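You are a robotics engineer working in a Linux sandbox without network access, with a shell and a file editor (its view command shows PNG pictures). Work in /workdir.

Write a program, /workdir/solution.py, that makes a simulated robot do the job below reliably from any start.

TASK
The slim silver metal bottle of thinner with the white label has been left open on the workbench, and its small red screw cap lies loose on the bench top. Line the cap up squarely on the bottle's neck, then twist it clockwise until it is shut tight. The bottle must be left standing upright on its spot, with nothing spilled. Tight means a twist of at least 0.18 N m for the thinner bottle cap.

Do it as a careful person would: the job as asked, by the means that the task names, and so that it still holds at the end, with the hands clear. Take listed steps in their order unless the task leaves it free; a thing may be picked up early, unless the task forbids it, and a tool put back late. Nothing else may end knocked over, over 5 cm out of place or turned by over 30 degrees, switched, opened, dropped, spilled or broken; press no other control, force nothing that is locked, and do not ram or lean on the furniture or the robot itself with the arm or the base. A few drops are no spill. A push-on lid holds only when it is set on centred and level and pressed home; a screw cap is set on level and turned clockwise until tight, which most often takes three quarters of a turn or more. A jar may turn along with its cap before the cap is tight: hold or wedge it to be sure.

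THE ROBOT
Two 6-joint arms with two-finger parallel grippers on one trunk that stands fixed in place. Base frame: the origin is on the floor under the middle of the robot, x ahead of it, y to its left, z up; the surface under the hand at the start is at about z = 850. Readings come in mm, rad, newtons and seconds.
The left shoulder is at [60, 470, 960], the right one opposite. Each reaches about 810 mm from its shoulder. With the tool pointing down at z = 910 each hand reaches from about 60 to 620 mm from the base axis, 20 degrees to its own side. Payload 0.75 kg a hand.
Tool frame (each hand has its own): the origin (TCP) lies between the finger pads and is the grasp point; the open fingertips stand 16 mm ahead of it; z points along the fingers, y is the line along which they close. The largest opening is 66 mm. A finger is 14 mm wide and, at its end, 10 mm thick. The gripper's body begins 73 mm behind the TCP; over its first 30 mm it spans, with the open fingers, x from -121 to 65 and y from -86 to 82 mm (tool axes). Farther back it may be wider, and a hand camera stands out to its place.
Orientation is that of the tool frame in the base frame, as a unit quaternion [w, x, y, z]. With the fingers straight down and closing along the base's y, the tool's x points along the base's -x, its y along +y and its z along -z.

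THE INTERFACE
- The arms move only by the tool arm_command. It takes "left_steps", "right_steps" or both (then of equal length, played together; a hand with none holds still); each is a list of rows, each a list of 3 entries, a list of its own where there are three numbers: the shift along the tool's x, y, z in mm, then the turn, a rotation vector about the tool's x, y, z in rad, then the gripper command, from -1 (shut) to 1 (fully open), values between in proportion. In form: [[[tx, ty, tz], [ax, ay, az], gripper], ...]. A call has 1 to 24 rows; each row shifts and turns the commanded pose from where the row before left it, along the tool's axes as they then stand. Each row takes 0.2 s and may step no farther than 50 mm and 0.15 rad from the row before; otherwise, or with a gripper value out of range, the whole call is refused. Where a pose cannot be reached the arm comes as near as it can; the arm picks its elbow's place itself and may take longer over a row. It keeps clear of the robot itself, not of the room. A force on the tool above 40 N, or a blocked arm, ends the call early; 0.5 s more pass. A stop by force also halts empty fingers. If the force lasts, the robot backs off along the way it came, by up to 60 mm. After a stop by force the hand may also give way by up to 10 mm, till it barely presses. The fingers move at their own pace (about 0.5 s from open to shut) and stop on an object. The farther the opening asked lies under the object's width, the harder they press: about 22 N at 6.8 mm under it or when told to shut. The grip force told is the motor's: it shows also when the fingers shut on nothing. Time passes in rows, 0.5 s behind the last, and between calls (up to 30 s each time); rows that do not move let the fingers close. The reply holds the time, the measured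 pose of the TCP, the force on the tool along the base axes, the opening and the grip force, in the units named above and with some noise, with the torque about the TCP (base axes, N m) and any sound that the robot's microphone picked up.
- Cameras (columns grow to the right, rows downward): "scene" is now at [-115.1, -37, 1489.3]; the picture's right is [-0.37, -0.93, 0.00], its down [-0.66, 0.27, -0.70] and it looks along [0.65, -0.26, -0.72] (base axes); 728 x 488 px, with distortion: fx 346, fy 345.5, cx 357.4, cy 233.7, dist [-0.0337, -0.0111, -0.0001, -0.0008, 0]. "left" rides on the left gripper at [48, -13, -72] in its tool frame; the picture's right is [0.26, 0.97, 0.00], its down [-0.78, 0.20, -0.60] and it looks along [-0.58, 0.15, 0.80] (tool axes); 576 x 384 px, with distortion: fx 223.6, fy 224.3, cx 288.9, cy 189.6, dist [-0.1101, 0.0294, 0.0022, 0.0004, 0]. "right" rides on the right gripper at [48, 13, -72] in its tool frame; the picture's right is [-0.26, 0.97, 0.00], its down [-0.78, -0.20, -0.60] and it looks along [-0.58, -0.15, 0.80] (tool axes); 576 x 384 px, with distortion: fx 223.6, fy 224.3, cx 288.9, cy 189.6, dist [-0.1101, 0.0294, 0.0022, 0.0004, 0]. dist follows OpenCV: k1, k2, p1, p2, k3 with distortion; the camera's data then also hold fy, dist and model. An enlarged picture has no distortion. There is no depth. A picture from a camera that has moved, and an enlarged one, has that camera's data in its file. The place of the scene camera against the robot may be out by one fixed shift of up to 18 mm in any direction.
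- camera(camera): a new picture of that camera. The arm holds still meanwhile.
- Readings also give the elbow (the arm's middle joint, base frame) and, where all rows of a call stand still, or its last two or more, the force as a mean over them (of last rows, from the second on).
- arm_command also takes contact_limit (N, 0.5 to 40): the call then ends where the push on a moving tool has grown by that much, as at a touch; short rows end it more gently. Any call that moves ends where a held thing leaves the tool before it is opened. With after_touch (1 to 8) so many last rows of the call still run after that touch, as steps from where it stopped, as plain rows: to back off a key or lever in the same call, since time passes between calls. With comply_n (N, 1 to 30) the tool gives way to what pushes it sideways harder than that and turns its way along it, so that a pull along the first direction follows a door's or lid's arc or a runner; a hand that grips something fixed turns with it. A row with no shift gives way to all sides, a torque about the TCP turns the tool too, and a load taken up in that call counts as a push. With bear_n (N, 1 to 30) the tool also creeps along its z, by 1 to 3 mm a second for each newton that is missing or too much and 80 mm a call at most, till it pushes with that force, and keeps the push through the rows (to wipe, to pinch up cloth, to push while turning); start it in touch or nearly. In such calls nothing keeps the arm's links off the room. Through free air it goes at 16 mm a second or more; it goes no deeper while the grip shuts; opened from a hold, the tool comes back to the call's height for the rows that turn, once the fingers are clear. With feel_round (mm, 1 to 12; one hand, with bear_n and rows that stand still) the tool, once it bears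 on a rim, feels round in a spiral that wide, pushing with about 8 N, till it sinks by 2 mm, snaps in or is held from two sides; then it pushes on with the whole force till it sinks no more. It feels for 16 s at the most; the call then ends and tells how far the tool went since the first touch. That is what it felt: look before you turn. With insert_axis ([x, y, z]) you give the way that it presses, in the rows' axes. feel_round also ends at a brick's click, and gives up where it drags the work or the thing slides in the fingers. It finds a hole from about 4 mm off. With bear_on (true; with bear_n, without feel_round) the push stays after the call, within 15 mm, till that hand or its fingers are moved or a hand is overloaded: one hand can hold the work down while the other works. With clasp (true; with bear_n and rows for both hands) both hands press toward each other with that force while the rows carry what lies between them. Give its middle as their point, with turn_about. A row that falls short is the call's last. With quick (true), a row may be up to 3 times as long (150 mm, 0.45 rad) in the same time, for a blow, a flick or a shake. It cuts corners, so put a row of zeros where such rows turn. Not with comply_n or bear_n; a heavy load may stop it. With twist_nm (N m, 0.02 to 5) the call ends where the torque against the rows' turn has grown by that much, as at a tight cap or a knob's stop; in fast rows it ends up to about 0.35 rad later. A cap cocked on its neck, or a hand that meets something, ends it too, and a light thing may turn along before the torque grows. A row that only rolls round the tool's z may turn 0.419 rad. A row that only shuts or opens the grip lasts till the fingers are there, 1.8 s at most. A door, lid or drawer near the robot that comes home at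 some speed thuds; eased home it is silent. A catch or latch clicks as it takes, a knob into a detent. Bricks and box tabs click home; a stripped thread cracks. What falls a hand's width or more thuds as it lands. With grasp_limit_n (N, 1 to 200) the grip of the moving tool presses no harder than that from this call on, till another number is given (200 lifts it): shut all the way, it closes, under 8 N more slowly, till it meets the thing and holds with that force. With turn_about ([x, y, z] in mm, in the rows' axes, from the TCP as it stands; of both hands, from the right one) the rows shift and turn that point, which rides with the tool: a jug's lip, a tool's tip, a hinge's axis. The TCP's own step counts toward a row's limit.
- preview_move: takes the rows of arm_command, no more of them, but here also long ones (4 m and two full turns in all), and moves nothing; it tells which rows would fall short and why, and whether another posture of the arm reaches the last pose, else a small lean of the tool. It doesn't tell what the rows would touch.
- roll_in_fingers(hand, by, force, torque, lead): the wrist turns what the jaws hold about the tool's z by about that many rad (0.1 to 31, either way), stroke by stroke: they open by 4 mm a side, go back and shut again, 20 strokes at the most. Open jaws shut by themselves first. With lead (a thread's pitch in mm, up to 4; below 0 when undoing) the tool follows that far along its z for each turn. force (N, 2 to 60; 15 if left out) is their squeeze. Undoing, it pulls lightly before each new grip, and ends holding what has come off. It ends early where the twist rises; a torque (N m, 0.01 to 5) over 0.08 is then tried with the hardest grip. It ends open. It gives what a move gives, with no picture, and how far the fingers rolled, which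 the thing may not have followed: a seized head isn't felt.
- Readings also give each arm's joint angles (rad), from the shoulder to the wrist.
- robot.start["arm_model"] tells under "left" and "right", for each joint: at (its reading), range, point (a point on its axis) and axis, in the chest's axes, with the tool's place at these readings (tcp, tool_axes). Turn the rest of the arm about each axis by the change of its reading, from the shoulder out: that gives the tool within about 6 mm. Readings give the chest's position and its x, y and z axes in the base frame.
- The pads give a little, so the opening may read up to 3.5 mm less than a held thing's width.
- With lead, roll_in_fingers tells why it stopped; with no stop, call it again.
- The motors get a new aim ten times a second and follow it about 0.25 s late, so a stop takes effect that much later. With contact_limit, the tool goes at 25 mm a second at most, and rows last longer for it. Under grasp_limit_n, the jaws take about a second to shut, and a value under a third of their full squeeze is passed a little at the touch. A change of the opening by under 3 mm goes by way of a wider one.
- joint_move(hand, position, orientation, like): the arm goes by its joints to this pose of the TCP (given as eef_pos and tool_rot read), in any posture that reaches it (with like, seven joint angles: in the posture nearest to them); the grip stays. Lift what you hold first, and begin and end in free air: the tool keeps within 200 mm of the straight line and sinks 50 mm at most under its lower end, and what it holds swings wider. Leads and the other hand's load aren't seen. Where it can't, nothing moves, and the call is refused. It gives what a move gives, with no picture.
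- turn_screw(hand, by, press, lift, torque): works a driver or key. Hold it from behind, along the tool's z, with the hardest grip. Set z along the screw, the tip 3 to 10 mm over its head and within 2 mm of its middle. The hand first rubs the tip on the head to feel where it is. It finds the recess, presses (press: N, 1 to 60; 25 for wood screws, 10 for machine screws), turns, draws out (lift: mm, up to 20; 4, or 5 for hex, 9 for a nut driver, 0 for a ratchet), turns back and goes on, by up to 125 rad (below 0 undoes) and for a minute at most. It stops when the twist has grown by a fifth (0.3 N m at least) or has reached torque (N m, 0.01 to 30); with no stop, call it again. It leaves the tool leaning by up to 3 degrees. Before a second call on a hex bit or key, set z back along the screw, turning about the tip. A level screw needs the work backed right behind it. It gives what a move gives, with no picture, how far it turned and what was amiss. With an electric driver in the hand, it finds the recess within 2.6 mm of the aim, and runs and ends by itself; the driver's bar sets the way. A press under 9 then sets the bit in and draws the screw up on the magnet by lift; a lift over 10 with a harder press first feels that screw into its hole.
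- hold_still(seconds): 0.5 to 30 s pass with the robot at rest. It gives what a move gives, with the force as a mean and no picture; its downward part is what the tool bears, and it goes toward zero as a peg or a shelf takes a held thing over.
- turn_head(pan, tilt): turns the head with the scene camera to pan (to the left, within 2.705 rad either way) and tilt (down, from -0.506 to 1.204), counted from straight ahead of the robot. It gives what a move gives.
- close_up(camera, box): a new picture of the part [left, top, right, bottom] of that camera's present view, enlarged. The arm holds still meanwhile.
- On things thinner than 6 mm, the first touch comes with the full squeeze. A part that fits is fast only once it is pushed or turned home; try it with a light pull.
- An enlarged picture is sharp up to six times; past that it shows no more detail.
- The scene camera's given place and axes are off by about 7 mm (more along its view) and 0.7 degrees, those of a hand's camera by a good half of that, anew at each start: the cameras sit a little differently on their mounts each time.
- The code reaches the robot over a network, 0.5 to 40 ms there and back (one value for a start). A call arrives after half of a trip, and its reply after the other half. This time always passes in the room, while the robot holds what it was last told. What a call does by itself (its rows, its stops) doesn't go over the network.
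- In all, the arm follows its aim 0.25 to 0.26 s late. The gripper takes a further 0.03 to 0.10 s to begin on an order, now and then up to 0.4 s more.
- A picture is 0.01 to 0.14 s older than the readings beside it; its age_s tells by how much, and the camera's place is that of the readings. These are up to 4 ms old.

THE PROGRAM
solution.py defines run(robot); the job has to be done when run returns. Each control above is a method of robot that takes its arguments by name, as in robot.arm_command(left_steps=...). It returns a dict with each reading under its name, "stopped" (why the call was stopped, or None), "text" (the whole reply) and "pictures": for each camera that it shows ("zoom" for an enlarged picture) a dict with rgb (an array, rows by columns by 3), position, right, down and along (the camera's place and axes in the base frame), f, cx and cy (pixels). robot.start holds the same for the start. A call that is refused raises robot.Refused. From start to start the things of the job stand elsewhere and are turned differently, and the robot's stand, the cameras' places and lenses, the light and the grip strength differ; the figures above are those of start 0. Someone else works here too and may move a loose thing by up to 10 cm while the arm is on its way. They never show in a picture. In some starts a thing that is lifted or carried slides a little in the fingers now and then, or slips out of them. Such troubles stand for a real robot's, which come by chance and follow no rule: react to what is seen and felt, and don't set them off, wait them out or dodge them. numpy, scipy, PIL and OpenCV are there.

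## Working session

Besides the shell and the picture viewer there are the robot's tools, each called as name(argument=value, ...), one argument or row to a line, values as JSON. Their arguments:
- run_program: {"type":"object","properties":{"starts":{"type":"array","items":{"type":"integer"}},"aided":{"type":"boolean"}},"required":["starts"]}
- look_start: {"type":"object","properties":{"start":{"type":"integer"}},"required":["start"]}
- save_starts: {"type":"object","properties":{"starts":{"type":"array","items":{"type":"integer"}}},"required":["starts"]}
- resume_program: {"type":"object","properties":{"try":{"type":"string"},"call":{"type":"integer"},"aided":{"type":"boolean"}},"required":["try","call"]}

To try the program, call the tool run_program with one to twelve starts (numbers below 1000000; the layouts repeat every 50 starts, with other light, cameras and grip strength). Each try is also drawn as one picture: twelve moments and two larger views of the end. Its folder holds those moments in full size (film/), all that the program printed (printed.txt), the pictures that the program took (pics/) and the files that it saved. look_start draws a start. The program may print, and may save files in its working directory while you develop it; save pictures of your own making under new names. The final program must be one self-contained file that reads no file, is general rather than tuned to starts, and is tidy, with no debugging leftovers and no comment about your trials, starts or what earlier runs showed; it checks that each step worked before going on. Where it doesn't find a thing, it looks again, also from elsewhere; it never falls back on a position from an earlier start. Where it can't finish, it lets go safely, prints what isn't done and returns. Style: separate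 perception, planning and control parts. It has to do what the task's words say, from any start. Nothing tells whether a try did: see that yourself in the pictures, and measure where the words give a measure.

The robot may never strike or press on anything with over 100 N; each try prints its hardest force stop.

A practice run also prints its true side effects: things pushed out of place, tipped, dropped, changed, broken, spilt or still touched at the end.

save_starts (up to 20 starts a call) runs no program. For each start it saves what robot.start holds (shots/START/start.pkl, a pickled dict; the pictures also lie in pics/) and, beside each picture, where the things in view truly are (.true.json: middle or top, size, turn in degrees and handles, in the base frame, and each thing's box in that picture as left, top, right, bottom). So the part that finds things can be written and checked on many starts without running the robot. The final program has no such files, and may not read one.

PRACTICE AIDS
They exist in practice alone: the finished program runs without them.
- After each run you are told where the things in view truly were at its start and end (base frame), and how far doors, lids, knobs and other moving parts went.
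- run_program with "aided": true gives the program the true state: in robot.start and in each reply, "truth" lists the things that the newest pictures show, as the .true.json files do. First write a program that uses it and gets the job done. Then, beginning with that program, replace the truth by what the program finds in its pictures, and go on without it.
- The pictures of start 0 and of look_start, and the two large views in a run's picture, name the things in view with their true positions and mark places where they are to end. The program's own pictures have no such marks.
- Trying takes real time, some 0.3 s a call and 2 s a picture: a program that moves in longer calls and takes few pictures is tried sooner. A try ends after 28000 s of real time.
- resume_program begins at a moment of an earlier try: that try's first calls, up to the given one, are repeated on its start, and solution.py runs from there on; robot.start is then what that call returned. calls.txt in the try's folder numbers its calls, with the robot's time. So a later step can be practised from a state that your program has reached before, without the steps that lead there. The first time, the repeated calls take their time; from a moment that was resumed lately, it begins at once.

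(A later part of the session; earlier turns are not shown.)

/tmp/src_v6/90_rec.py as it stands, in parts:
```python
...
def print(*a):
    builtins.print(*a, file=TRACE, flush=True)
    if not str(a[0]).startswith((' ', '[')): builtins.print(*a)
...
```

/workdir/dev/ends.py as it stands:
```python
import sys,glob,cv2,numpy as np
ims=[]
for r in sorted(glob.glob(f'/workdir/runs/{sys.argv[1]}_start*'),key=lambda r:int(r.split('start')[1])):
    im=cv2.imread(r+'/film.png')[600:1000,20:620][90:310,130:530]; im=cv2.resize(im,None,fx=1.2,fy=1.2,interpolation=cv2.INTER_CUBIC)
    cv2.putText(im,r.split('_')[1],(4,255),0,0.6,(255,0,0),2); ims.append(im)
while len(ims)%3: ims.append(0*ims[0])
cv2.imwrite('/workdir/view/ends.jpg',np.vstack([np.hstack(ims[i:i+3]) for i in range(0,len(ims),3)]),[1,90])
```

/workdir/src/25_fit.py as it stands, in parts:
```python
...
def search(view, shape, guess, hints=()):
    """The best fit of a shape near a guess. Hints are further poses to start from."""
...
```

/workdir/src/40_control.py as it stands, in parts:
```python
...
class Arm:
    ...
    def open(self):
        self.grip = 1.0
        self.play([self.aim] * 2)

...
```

View /workdir/view/ends.jpg

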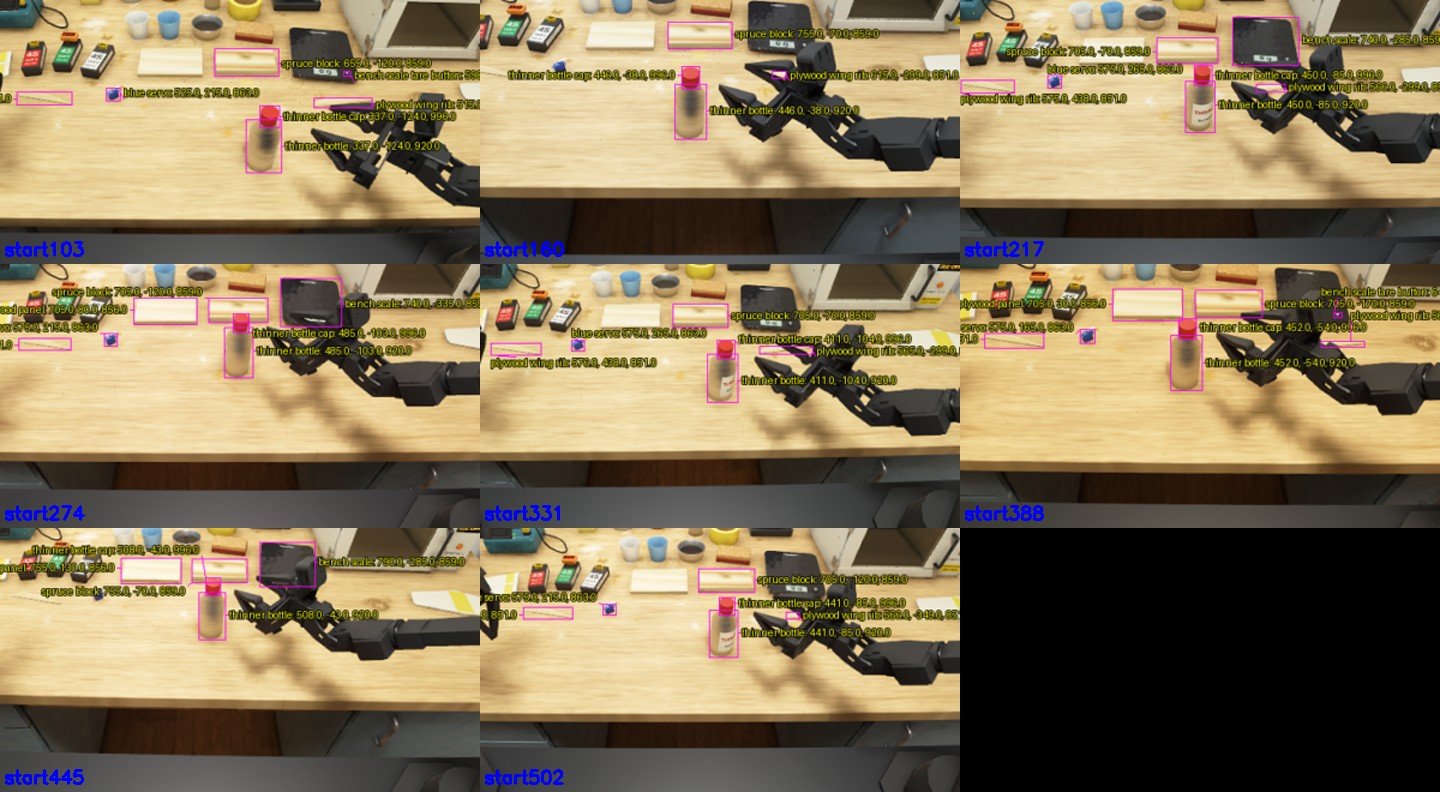

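run_program(
  starts=[1004,2061,3119,4176,5234,6291,7347,8406],
)

```text
start 1004: the program ran to its end; ended at 212 s after 167 calls; force stops 0; side effects: none; picture: runs/033_start1004/film.png
truly, at the start (base frame, mm): thinner bottle middle [443.0, -143.0, 920.0], turned 60.0 degrees; thinner bottle cap middle [350.0, 20.0, 856.0], turned -90.0 degrees; plywood wing rib middle [565.0, -399.0, 851.0], turned -82.0 degrees; bench scale tare button middle [648.0, -429.0, 869.0], slid to -0.0 (shut 0.0, open 2.0); blue servo middle [575.0, 165.0, 863.0], turned -55.0 degrees; spruce block middle [705.0, -170.0, 859.0], turned -90.0 degrees; bench scale middle [740.0, -385.0, 859.0], turned -97.0 degrees
truly, at the end (base frame, mm): thinner bottle middle [445.0, -144.0, 920.0], turned 62.0 degrees; thinner bottle cap middle [446.0, -144.0, 996.0], turned 0.0 degrees; plywood wing rib middle [565.0, -399.0, 851.0], turned -82.0 degrees; spruce block middle [705.0, -170.0, 859.0], turned -90.0 degrees; bench scale tare button middle [648.0, -429.0, 869.0], slid to -0.0 (shut 0.0, open 2.0); plywood wing rib middle [575.0, 338.0, 851.0], turned -102.0 degrees; blue servo's arm middle [581.0, 156.0, 878.0], turned to -0.0 degrees (shut -90.0, open 90.0); blue servo middle [575.0, 165.0, 863.0], turned -55.0 degrees
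truly, parts that move: bench scale tare button slides from 0 (shut) to 2 (open) mm: -0 at the start, -0 to -0 on the way, -0 at the end; blue servo's arm turns from -90 (shut) to 90 (open) degrees: -0 at the start, -0 to -0 on the way, -0 at the end; top drawer slides from 0 (shut) to 380 (open) mm: 0 at the start, 0 to 0 on the way, 0 at the end
Done: the cap is tight at 0.31 N m and the bottle stands on its spot.

start 2061: the program ran to its end; ended at 226 s after 181 calls; force stops 0; side effects: none; picture: runs/033_start2061/film.png
truly, at the start (base frame, mm): thinner bottle middle [410.0, 69.0, 920.0], turned -180.0 degrees; thinner bottle cap middle [350.0, 120.0, 856.0], turned -90.0 degrees; blue servo's arm middle [581.0, 256.0, 878.0], turned to -0.0 degrees (shut -90.0, open 90.0); blue servo middle [575.0, 265.0, 863.0], turned -55.0 degrees; plywood wing rib middle [575.0, 438.0, 851.0], turned -102.0 degrees; white flight pack middle [700.0, 324.0, 869.0], turned -104.0 degrees; plywood wing rib middle [566.0, -299.0, 851.0], turned -82.0 degrees
truly, at the end (base frame, mm): thinner bottle middle [413.0, 68.0, 920.0], turned -178.0 degrees; thinner bottle cap middle [413.0, 68.0, 996.0], turned 5.0 degrees; blue servo's arm middle [581.0, 256.0, 878.0], turned to -0.0 degrees (shut -90.0, open 90.0); plywood wing rib middle [566.0, -299.0, 851.0], turned -82.0 degrees; spruce block middle [705.0, -70.0, 859.0], turned -90.0 degrees; blue servo middle [575.0, 265.0, 863.0], turned -55.0 degrees; plywood panel middle [705.0, 130.0, 856.0], turned -90.0 degrees; plywood wing rib middle [575.0, 438.0, 851.0], turned -102.0 degrees
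truly, parts that move: blue servo's arm turns from -90 (shut) to 90 (open) degrees: -0 at the start, -0 to -0 on the way, -0 at the end; bench scale tare button slides from 0 (shut) to 2 (open) mm: -0 at the start, -0 to -0 on the way, -0 at the end; top drawer slides from 0 (shut) to 380 (open) mm: 0 at the start, 0 to 0 on the way, 0 at the end
Done: the cap is tight at 0.31 N m and the bottle stands on its spot.

start 3119: the program ran to its end; ended at 229 s after 188 calls; force stops 0; side effects: none; picture: runs/033_start3119/film.png
truly, at the start (base frame, mm): thinner bottle middle [300.0, -82.0, 920.0], turned 57.0 degrees; thinner bottle cap middle [350.0, 70.0, 856.0], turned -90.0 degrees; plywood wing rib middle [566.0, -349.0, 851.0], turned -82.0 degrees; blue servo middle [575.0, 215.0, 863.0], turned -55.0 degrees
truly, at the end (base frame, mm): thinner bottle middle [303.0, -81.0, 920.0], turned 59.0 degrees; thinner bottle cap middle [303.0, -81.0, 996.0], turned 1.0 degrees; plywood wing rib middle [566.0, -349.0, 851.0], turned -82.0 degrees; blue servo's arm middle [581.0, 206.0, 878.0], turned to -0.0 degrees (shut -90.0, open 90.0); plywood wing rib middle [575.0, 388.0, 851.0], turned -102.0 degrees; blue servo middle [575.0, 215.0, 863.0], turned -55.0 degrees
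truly, parts that move: blue servo's arm turns from -90 (shut) to 90 (open) degrees: -0 at the start, -0 to -0 on the way, -0 at the end; top drawer slides from 0 (shut) to 380 (open) mm: 0 at the start, 0 to 0 on the way, 0 at the end
Setting the bottle down: it has slid in the fingers.
Done: the cap is tight at 0.34 N m and the bottle stands on its spot.

start 4176: the program ran to its end; ended at 239 s after 195 calls; force stops 0; side effects: none; picture: runs/033_start4176/film.png
truly, at the start (base frame, mm): thinner bottle middle [404.0, -127.0, 920.0], turned -87.0 degrees; thinner bottle cap middle [350.0, 20.0, 856.0], turned -90.0 degrees; blue servo middle [575.0, 165.0, 863.0], turned -55.0 degrees; plywood wing rib middle [566.0, -399.0, 851.0], turned -82.0 degrees
truly, at the end (base frame, mm): thinner bottle middle [406.0, -122.0, 920.0], turned -85.0 degrees; thinner bottle cap middle [406.0, -122.0, 996.0], turned -2.0 degrees; plywood wing rib middle [566.0, -399.0, 851.0], turned -82.0 degrees; spruce block middle [705.0, -170.0, 859.0], turned -90.0 degrees; plywood wing rib middle [575.0, 338.0, 851.0], turned -102.0 degrees; bench scale tare button middle [648.0, -429.0, 869.0], slid to -0.0 (shut 0.0, open 2.0); blue servo's arm middle [581.0, 156.0, 878.0], turned to -0.0 degrees (shut -90.0, open 90.0); blue servo middle [575.0, 165.0, 863.0], turned -55.0 degrees
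truly, parts that move: blue servo's arm turns from -90 (shut) to 90 (open) degrees: -0 at the start, -0 to -0 on the way, -0 at the end; bench scale tare button slides from 0 (shut) to 2 (open) mm: -0 at the start, -0 to -0 on the way, -0 at the end; top drawer slides from 0 (shut) to 380 (open) mm: 0 at the start, 0 to 0 on the way, 0 at the end
Setting the bottle down: it has slid in the fingers.
Setting the bottle down: it has slid in the fingers.
Setting the bottle down: it has slid in the fingers.
Done: the cap is tight at 0.32 N m and the bottle stands on its spot.

start 5234: the program ran to its end; ended at 206 s after 161 calls; force stops 0; side effects: none; picture: runs/033_start5234/film.png
truly, at the start (base frame, mm): thinner bottle middle [318.0, -78.0, 920.0], turned -104.0 degrees; thinner bottle cap middle [350.0, 70.0, 856.0], turned -90.0 degrees; plywood wing rib middle [565.0, -349.0, 851.0], turned -82.0 degrees; blue servo middle [575.0, 215.0, 863.0], turned -55.0 degrees
truly, at the end (base frame, mm): thinner bottle middle [319.0, -77.0, 920.0], turned -99.0 degrees; thinner bottle cap middle [319.0, -77.0, 996.0], turned 3.0 degrees; plywood wing rib middle [565.0, -349.0, 851.0], turned -82.0 degrees; plywood wing rib middle [575.0, 388.0, 851.0], turned -102.0 degrees; blue servo's arm middle [581.0, 206.0, 878.0], turned to -0.0 degrees (shut -90.0, open 90.0); blue servo middle [575.0, 215.0, 863.0], turned -55.0 degrees
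truly, parts that move: blue servo's arm turns from -90 (shut) to 90 (open) degrees: -0 at the start, -0 to -0 on the way, -0 at the end; top drawer slides from 0 (shut) to 380 (open) mm: 0 at the start, 0 to 0 on the way, 0 at the end; bench scale tare button slides from 0 (shut) to 2 (open) mm: -0 at the start, -0 to -0 on the way, -0 at the end
Done: the cap is tight at 0.33 N m and the bottle stands on its spot.

start 6291: the program ran to its end; ended at 218 s after 169 calls; force stops 0; side effects: none; picture: runs/033_start6291/film.png
truly, at the start (base frame, mm): thinner bottle middle [467.0, -163.0, 920.0], turned 82.0 degrees; thinner bottle cap middle [350.0, 20.0, 856.0], turned -90.0 degrees; blue servo middle [575.0, 165.0, 863.0], turned -55.0 degrees; plywood wing rib middle [565.0, -399.0, 851.0], turned -82.0 degrees
truly, at the end (base frame, mm): thinner bottle middle [469.0, -162.0, 920.0], turned 84.0 degrees; thinner bottle cap middle [469.0, -162.0, 996.0], turned -6.0 degrees; plywood wing rib middle [565.0, -399.0, 851.0], turned -82.0 degrees; spruce block middle [705.0, -170.0, 859.0], turned -90.0 degrees; bench scale tare button middle [648.0, -429.0, 869.0], slid to -0.0 (shut 0.0, open 2.0); plywood wing rib middle [575.0, 338.0, 851.0], turned -102.0 degrees; bench scale middle [740.0, -385.0, 859.0], turned -97.0 degrees; blue servo's arm middle [581.0, 156.0, 878.0], turned to -0.0 degrees (shut -90.0, open 90.0); blue servo middle [575.0, 165.0, 863.0], turned -55.0 degrees
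truly, parts that move: blue servo's arm turns from -90 (shut) to 90 (open) degrees: -0 at the start, -0 to -0 on the way, -0 at the end; bench scale tare button slides from 0 (shut) to 2 (open) mm: -0 at the start, -0 to -0 on the way, -0 at the end; top drawer slides from 0 (shut) to 380 (open) mm: 0 at the start, 0 to 0 on the way, 0 at the end
Done: the cap is tight at 0.35 N m and the bottle stands on its spot.

start 7347: the program ran to its end; ended at 380 s after 233 calls; force stops 0; side effects: none; picture: runs/033_start7347/film.png
truly, at the start (base frame, mm): thinner bottle middle [333.0, 52.0, 920.0], turned -104.0 degrees; thinner bottle cap middle [400.0, 70.0, 856.0], turned -90.0 degrees; blue servo middle [625.0, 215.0, 863.0], turned -55.0 degrees
truly, at the end (base frame, mm): thinner bottle middle [333.0, 52.0, 920.0], turned -92.0 degrees; thinner bottle cap middle [333.0, 52.0, 996.0], turned 10.0 degrees
truly, parts that move: blue servo's arm turns from -90 (shut) to 90 (open) degrees: -0 at the start, -0 to -0 on the way, -0 at the end; top drawer slides from 0 (shut) to 380 (open) mm: 0 at the start, 0 to 0 on the way, 0 at the end
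Setting the bottle down: the bottle is not where it was expected.
Setting the bottle down: it has slid in the fingers.
Done: the cap is tight at 0.27 N m and the bottle stands on its spot.

start 8406: the program ran to its end; ended at 239 s after 192 calls; force stops 0; side effects: none; picture: runs/033_start8406/film.png
truly, at the start (base frame, mm): thinner bottle middle [443.0, 41.0, 920.0], turned 34.0 degrees; thinner bottle cap middle [350.0, 70.0, 856.0], turned -90.0 degrees; blue servo middle [575.0, 215.0, 863.0], turned -55.0 degrees
truly, at the end (base frame, mm): thinner bottle middle [446.0, 43.0, 920.0], turned 40.0 degrees; thinner bottle cap middle [446.0, 43.0, 996.0], turned 2.0 degrees; blue servo's arm middle [581.0, 206.0, 878.0], turned to -0.0 degrees (shut -90.0, open 90.0); blue servo middle [575.0, 215.0, 863.0], turned -55.0 degrees; spruce block middle [705.0, -120.0, 859.0], turned -90.0 degrees; plywood panel middle [705.0, 80.0, 856.0], turned -90.0 degrees; plywood wing rib middle [565.0, -349.0, 851.0], turned -82.0 degrees; plywood wing rib middle [575.0, 388.0, 851.0], turned -102.0 degrees
truly, parts that move: blue servo's arm turns from -90 (shut) to 90 (open) degrees: -0 at the start, -0 to -0 on the way, -0 at the end; bench scale tare button slides from 0 (shut) to 2 (open) mm: -0 at the start, -0 to -0 on the way, -0 at the end; top drawer slides from 0 (shut) to 380 (open) mm: 0 at the start, 0 to 0 on the way, 0 at the end
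Done: the cap is tight at 0.34 N m and the bottle stands on its spot.
```

```bash
cd /workdir; python3 dev/ends.py 033; awk '{print substr($0,1,70)}' runs/033_start7347/calls.txt | head -5; python3 - <<'E'
import re
L=open('/workdir/runs/033_start7347/calls.txt').read().splitlines()
print(len(L))
prev=0
for l in L:
    m=re.search(r'([\d.]+) s',l)
    if m:
        t=float(m.group(1))
        if t-prev>4.5: print('%.1f'%(t-prev),l[:110])
        prev=t
E
```

```text
1 2.2 s arm_command
2 5.2 s arm_command
3 6.1 s arm_command
4 6.1 s camera
5 7.3 s arm_command
233
6.5 10 15.4 s joint_move
13.1 12 28.5 s turn_head
7.2 15 35.7 s joint_move
12.3 21 51.8 s arm_command
5.9 46 81.6 s turn_head
5.1 49 86.8 s close_up
6.1 51 97.1 s close_up
7.1 52 104.2 s turn_head
5.7 55 109.9 s close_up
5.3 56 115.2 s close_up
5.5 58 124.8 s close_up
6.3 59 131.1 s close_up
5.3 60 136.4 s close_up
5.4 61 141.8 s close_up
6.8 62 148.6 s turn_head
6.1 65 154.8 s close_up
5.9 66 160.7 s close_up
5.9 67 166.6 s close_up
6.0 68 172.6 s close_up
4.8 69 177.4 s close_up
7.1 70 184.5 s arm_command
5.8 75 193.5 s close_up
5.3 76 198.8 s close_up
6.0 77 204.8 s close_up
6.1 78 210.9 s camera
7.1 80 218.1 s arm_command
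6.0 100 245.2 s arm_command
```

View /workdir/runs/033_start7347/film.png

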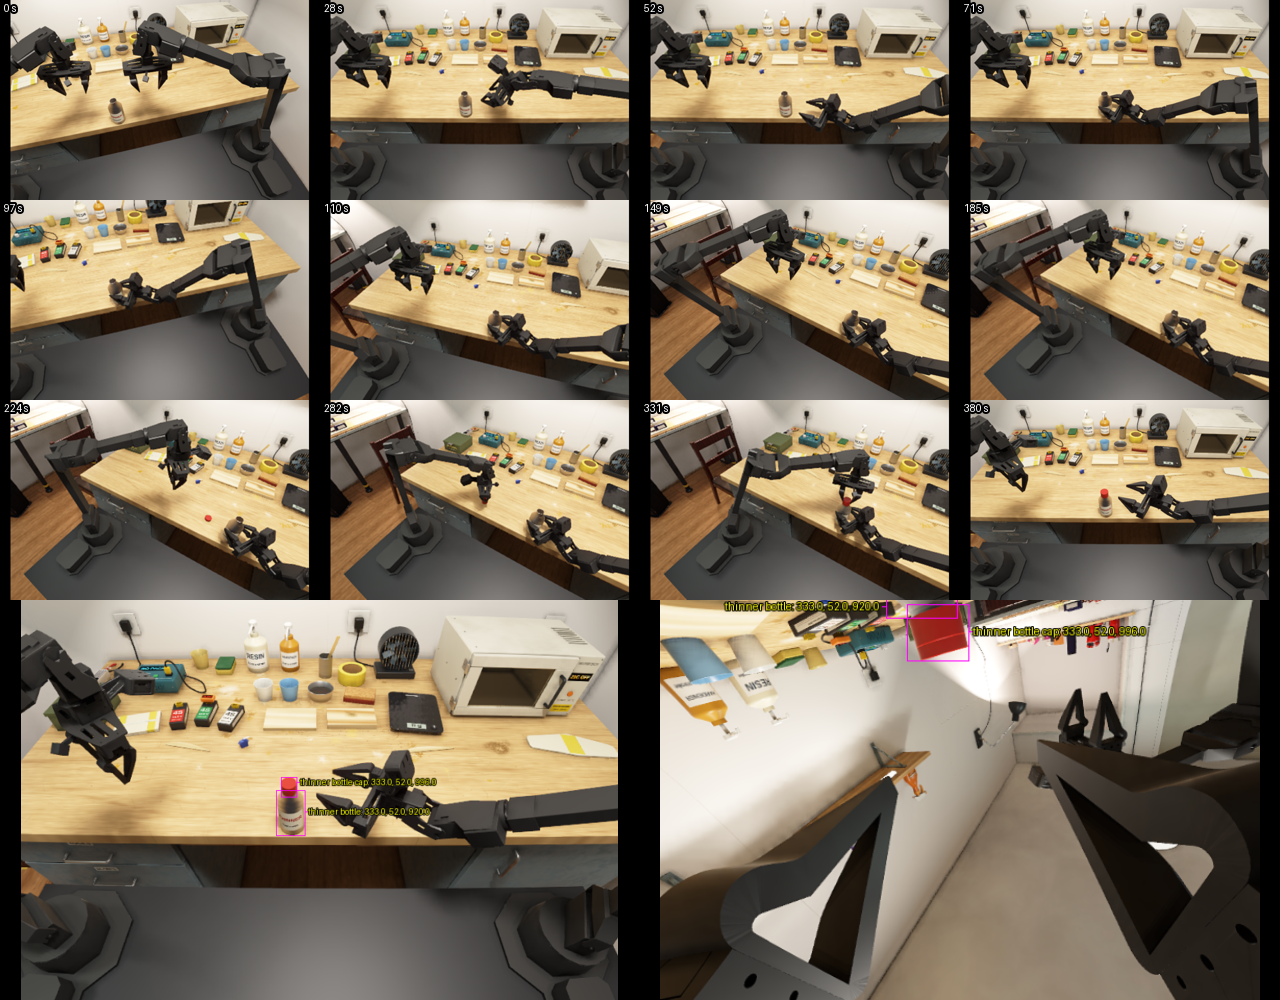

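View /workdir/view/ends.jpg

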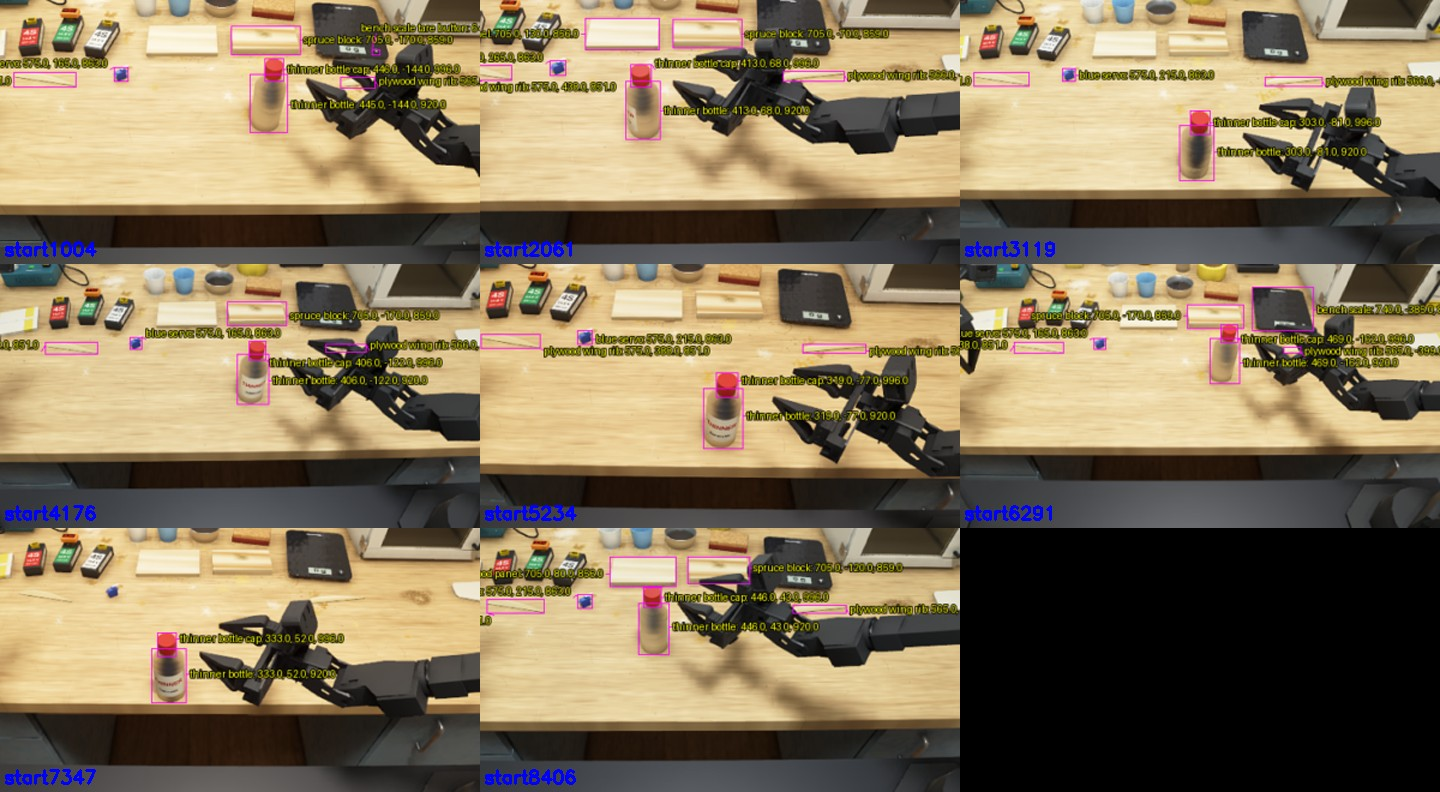

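run_program(
  starts=[9000,10051,11105,12157,13208,14259,15312,16363],
)

```text
start 9000: the program ran to its end; ended at 220 s after 163 calls; force stops 0; side effects: none; picture: runs/034_start9000/film.png
truly, at the start (base frame, mm): thinner bottle middle [402.0, -71.0, 920.0], turned -44.0 degrees; thinner bottle cap middle [300.0, 70.0, 856.0], turned -90.0 degrees; blue servo middle [525.0, 215.0, 863.0], turned -55.0 degrees; plywood wing rib middle [516.0, -349.0, 851.0], turned -82.0 degrees
truly, at the end (base frame, mm): thinner bottle middle [404.0, -69.0, 920.0], turned -45.0 degrees; thinner bottle cap middle [404.0, -69.0, 996.0], turned 2.0 degrees; plywood wing rib middle [516.0, -349.0, 851.0], turned -82.0 degrees; spruce block middle [655.0, -120.0, 859.0], turned -90.0 degrees; plywood wing rib middle [525.0, 388.0, 851.0], turned -102.0 degrees; bench scale tare button middle [598.0, -379.0, 869.0], slid to -0.0 (shut 0.0, open 2.0); blue servo's arm middle [531.0, 206.0, 878.0], turned to -0.0 degrees (shut -90.0, open 90.0); blue servo middle [525.0, 215.0, 863.0], turned -55.0 degrees; plywood panel middle [655.0, 80.0, 856.0], turned -90.0 degrees; bench scale middle [690.0, -335.0, 859.0], turned -97.0 degrees
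truly, parts that move: bench scale tare button slides from 0 (shut) to 2 (open) mm: -0 at the start, -0 to -0 on the way, -0 at the end; blue servo's arm turns from -90 (shut) to 90 (open) degrees: -0 at the start, -0 to -0 on the way, -0 at the end; top drawer slides from 0 (shut) to 380 (open) mm: 0 at the start, 0 to 0 on the way, 0 at the end
Done: the cap is tight at 0.33 N m and the bottle stands on its spot.

start 10051: the program ran to its end; ended at 253 s after 208 calls; force stops 0; side effects: none; picture: runs/034_start10051/film.png
truly, at the start (base frame, mm): thinner bottle middle [441.0, -65.0, 920.0], turned -22.0 degrees; thinner bottle cap middle [350.0, 70.0, 856.0], turned -90.0 degrees; blue servo middle [575.0, 215.0, 863.0], turned -55.0 degrees
truly, at the end (base frame, mm): thinner bottle middle [443.0, -66.0, 920.0], turned -29.0 degrees; thinner bottle cap middle [443.0, -66.0, 996.0], turned -2.0 degrees; plywood wing rib middle [566.0, -349.0, 851.0], turned -82.0 degrees; spruce block middle [705.0, -120.0, 859.0], turned -90.0 degrees; plywood wing rib middle [575.0, 388.0, 851.0], turned -102.0 degrees; blue servo's arm middle [581.0, 206.0, 878.0], turned to -0.0 degrees (shut -90.0, open 90.0); blue servo middle [575.0, 215.0, 863.0], turned -55.0 degrees; plywood panel middle [705.0, 80.0, 856.0], turned -90.0 degrees
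truly, parts that move: blue servo's arm turns from -90 (shut) to 90 (open) degrees: -0 at the start, -0 to -0 on the way, -0 at the end; bench scale tare button slides from 0 (shut) to 2 (open) mm: -0 at the start, -0 to -0 on the way, -0 at the end; top drawer slides from 0 (shut) to 380 (open) mm: 0 at the start, 0 to 0 on the way, 0 at the end
Setting the bottle down: it has slid in the fingers.
Done: the cap is tight at 0.29 N m and the bottle stands on its spot.

start 11105: the program ran to its end; ended at 234 s after 180 calls; force stops 0; side effects: none; picture: runs/034_start11105/film.png
truly, at the start (base frame, mm): thinner bottle middle [301.0, -36.0, 920.0], turned 44.0 degrees; thinner bottle cap middle [350.0, 70.0, 856.0], turned -90.0 degrees; blue servo middle [575.0, 215.0, 863.0], turned -55.0 degrees; plywood wing rib middle [565.0, -349.0, 851.0], turned -82.0 degrees
truly, at the end (base frame, mm): thinner bottle middle [303.0, -33.0, 920.0], turned 37.0 degrees; thinner bottle cap middle [303.0, -33.0, 996.0], turned -10.0 degrees; plywood wing rib middle [565.0, -349.0, 851.0], turned -82.0 degrees; plywood wing rib middle [575.0, 388.0, 851.0], turned -102.0 degrees; blue servo's arm middle [581.0, 206.0, 878.0], turned to -0.0 degrees (shut -90.0, open 90.0); blue servo middle [575.0, 215.0, 863.0], turned -55.0 degrees
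truly, parts that move: blue servo's arm turns from -90 (shut) to 90 (open) degrees: -0 at the start, -0 to -0 on the way, -0 at the end; top drawer slides from 0 (shut) to 380 (open) mm: 0 at the start, 0 to 0 on the way, 0 at the end
Done: the cap is tight at 0.34 N m and the bottle stands on its spot.

start 12157: the program ran to its end; ended at 236 s after 182 calls; force stops 0; side effects: none; picture: runs/034_start12157/film.png
truly, at the start (base frame, mm): thinner bottle middle [493.0, -163.0, 920.0], turned 122.0 degrees; thinner bottle cap middle [400.0, 20.0, 856.0], turned -90.0 degrees; plywood wing rib middle [616.0, -399.0, 851.0], turned -82.0 degrees; blue servo middle [625.0, 165.0, 863.0], turned -55.0 degrees
truly, at the end (base frame, mm): thinner bottle middle [494.0, -162.0, 920.0], turned 122.0 degrees; thinner bottle cap middle [494.0, -162.0, 996.0], turned -14.0 degrees; plywood wing rib middle [616.0, -399.0, 851.0], turned -82.0 degrees; bench scale tare button middle [698.0, -429.0, 869.0], slid to -0.0 (shut 0.0, open 2.0); spruce block middle [755.0, -170.0, 859.0], turned -90.0 degrees
truly, parts that move: bench scale tare button slides from 0 (shut) to 2 (open) mm: -0 at the start, -0 to -0 on the way, -0 at the end; blue servo's arm turns from -90 (shut) to 90 (open) degrees: -0 at the start, -0 to -0 on the way, -0 at the end; top drawer slides from 0 (shut) to 380 (open) mm: 0 at the start, 0 to 0 on the way, 0 at the end
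Done: the cap is tight at 0.27 N m and the bottle stands on its spot.

start 13208: the program ran to its end; ended at 268 s after 216 calls; force stops 0; side effects: none; picture: runs/034_start13208/film.png
truly, at the start (base frame, mm): thinner bottle middle [419.0, -98.0, 920.0], turned -1.0 degrees; thinner bottle cap middle [350.0, 20.0, 856.0], turned -90.0 degrees; blue servo middle [575.0, 165.0, 863.0], turned -55.0 degrees; plywood wing rib middle [565.0, -399.0, 851.0], turned -82.0 degrees
truly, at the end (base frame, mm): thinner bottle middle [422.0, -99.0, 920.0], turned -5.0 degrees; thinner bottle cap middle [422.0, -99.0, 996.0], turned -1.0 degrees; plywood wing rib middle [565.0, -399.0, 851.0], turned -82.0 degrees; spruce block middle [705.0, -170.0, 859.0], turned -90.0 degrees; plywood wing rib middle [575.0, 338.0, 851.0], turned -102.0 degrees; bench scale tare button middle [648.0, -429.0, 869.0], slid to -0.0 (shut 0.0, open 2.0); blue servo's arm middle [581.0, 156.0, 878.0], turned to -0.0 degrees (shut -90.0, open 90.0); blue servo middle [575.0, 165.0, 863.0], turned -55.0 degrees
truly, parts that move: blue servo's arm turns from -90 (shut) to 90 (open) degrees: -0 at the start, -0 to -0 on the way, -0 at the end; bench scale tare button slides from 0 (shut) to 2 (open) mm: -0 at the start, -0 to -0 on the way, -0 at the end; top drawer slides from 0 (shut) to 380 (open) mm: 0 at the start, 0 to 0 on the way, 0 at the end
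Setting the bottle down: it has slid in the fingers.
Setting the bottle down: it has slid in the fingers.
Done: the cap is tight at 0.29 N m and the bottle stands on its spot.

start 14259: the program ran to its end; ended at 220 s after 167 calls; force stops 0; side effects: none; picture: runs/034_start14259/film.png
truly, at the start (base frame, mm): thinner bottle middle [370.0, -144.0, 920.0], turned 14.0 degrees; thinner bottle cap middle [400.0, 70.0, 856.0], turned -90.0 degrees; plywood wing rib middle [615.0, -349.0, 851.0], turned -82.0 degrees; bench scale tare button middle [698.0, -379.0, 869.0], slid to -0.0 (shut 0.0, open 2.0); blue servo middle [625.0, 215.0, 863.0], turned -55.0 degrees
truly, at the end (base frame, mm): thinner bottle middle [374.0, -143.0, 920.0], turned 15.0 degrees; thinner bottle cap middle [374.0, -143.0, 996.0], turned -4.0 degrees; plywood wing rib middle [615.0, -349.0, 851.0], turned -82.0 degrees
truly, parts that move: bench scale tare button slides from 0 (shut) to 2 (open) mm: -0 at the start, -0 to -0 on the way, -0 at the end; blue servo's arm turns from -90 (shut) to 90 (open) degrees: -0 at the start, -0 to -0 on the way, -0 at the end; top drawer slides from 0 (shut) to 380 (open) mm: 0 at the start, 0 to 0 on the way, 0 at the end
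Done: the cap is tight at 0.32 N m and the bottle stands on its spot.

start 15312: the program ran to its end; ended at 249 s after 197 calls; force stops 0; side effects: none; picture: runs/034_start15312/film.png
truly, at the start (base frame, mm): thinner bottle middle [332.0, -68.0, 920.0], turned -10.0 degrees; thinner bottle cap middle [400.0, 20.0, 856.0], turned -90.0 degrees; blue servo middle [625.0, 165.0, 863.0], turned -55.0 degrees
truly, at the end (base frame, mm): thinner bottle middle [334.0, -66.0, 920.0], turned -11.0 degrees; thinner bottle cap middle [334.0, -66.0, 996.0], turned 6.0 degrees
truly, parts that move: blue servo's arm turns from -90 (shut) to 90 (open) degrees: -0 at the start, -0 to -0 on the way, -0 at the end; top drawer slides from 0 (shut) to 380 (open) mm: 0 at the start, 0 to 0 on the way, 0 at the end
Done: the cap is tight at 0.29 N m and the bottle stands on its spot.

start 16363: the program ran to its end; ended at 222 s after 174 calls; force stops 0; side effects: none; picture: runs/034_start16363/film.png
truly, at the start (base frame, mm): thinner bottle middle [370.0, 19.0, 920.0], turned -138.0 degrees; thinner bottle cap middle [400.0, 120.0, 856.0], turned -90.0 degrees; blue servo middle [625.0, 265.0, 863.0], turned -55.0 degrees
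truly, at the end (base frame, mm): thinner bottle middle [371.0, 19.0, 920.0], turned -138.0 degrees; thinner bottle cap middle [371.0, 19.0, 996.0], turned 2.0 degrees; plywood wing rib middle [615.0, -299.0, 851.0], turned -82.0 degrees
truly, parts that move: blue servo's arm turns from -90 (shut) to 90 (open) degrees: -0 at the start, -0 to -0 on the way, -0 at the end; bench scale tare button slides from 0 (shut) to 2 (open) mm: -0 at the start, -0 to -0 on the way, -0 at the end; top drawer slides from 0 (shut) to 380 (open) mm: 0 at the start, 0 to 0 on the way, 0 at the end
Done: the cap is tight at 0.32 N m and the bottle stands on its spot.
```

```bash
cd /workdir; ls runs/033_start7347/pics | grep right.png | tr '\n' ' '; sed -n 78,112p runs/033_start7347/calls.txt | tr '\n' ';'
```

```text
000_right.png 005_right.png 013_right.png 024_right.png 027_right.png 029_right.png 035_right.png 038_right.png 043_right.png 045_right.png 049_right.png 102_right.png 104_right.png 107_right.png 109_right.png 115_right.png 118_right.png 122_right.png 153_right.png 155_right.png 157_right.png 161_right.png 165_right.png 168_right.png 170_right.png 172_right.png 180_right.png 181_right.png 184_right.png 246_right.png 248_right.png 250_right.png 258_right.png 78 210.9 s camera;79 211.0 s close_up;80 218.1 s arm_command;81 218.1 s camera;82 221.2 s arm_command;83 221.2 s camera;84 224.4 s arm_command;85 224.4 s camera;86 227.3 s arm_command;87 227.3 s camera;88 229.7 s arm_command;89 230.4 s arm_command;90 231.3 s arm_command;91 232.0 s arm_command;92 233.2 s arm_command;93 233.2 s camera;94 235.1 s arm_command;95 235.8 s arm_command;96 235.8 s camera;97 237.5 s arm_command;98 239.2 s arm_command;99 239.2 s camera;100 245.2 s arm_command;101 247.2 s arm_command;102 247.2 s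 camera;103 247.2 s close_up;104 249.6 s arm_command;105 252.1 s arm_command;106 252.1 s camera;107 252.2 s close_up;108 253.7 s arm_command;109 254.5 s arm_command;110 254.5 s camera;111 254.6 s close_up;112 255.8 s arm_command;
```

```bash
cd /workdir; python3 - <<'E'
import cv2,numpy as np
ims=[]
for n in '049 102 104 107 109 115 153 155 157 161 168 170'.split():
    im=cv2.resize(cv2.imread(f'runs/033_start7347/pics/{n}_right.png'),(384,256),interpolation=cv2.INTER_AREA); cv2.putText(im,n,(4,250),0,0.6,(255,0,255),2); ims.append(im)
cv2.imwrite('view/a.jpg',np.vstack([np.hstack(ims[i:i+4]) for i in range(0,12,4)]),[1,90])
E
python3 dev/ends.py 034
```

```text
(no output)
```

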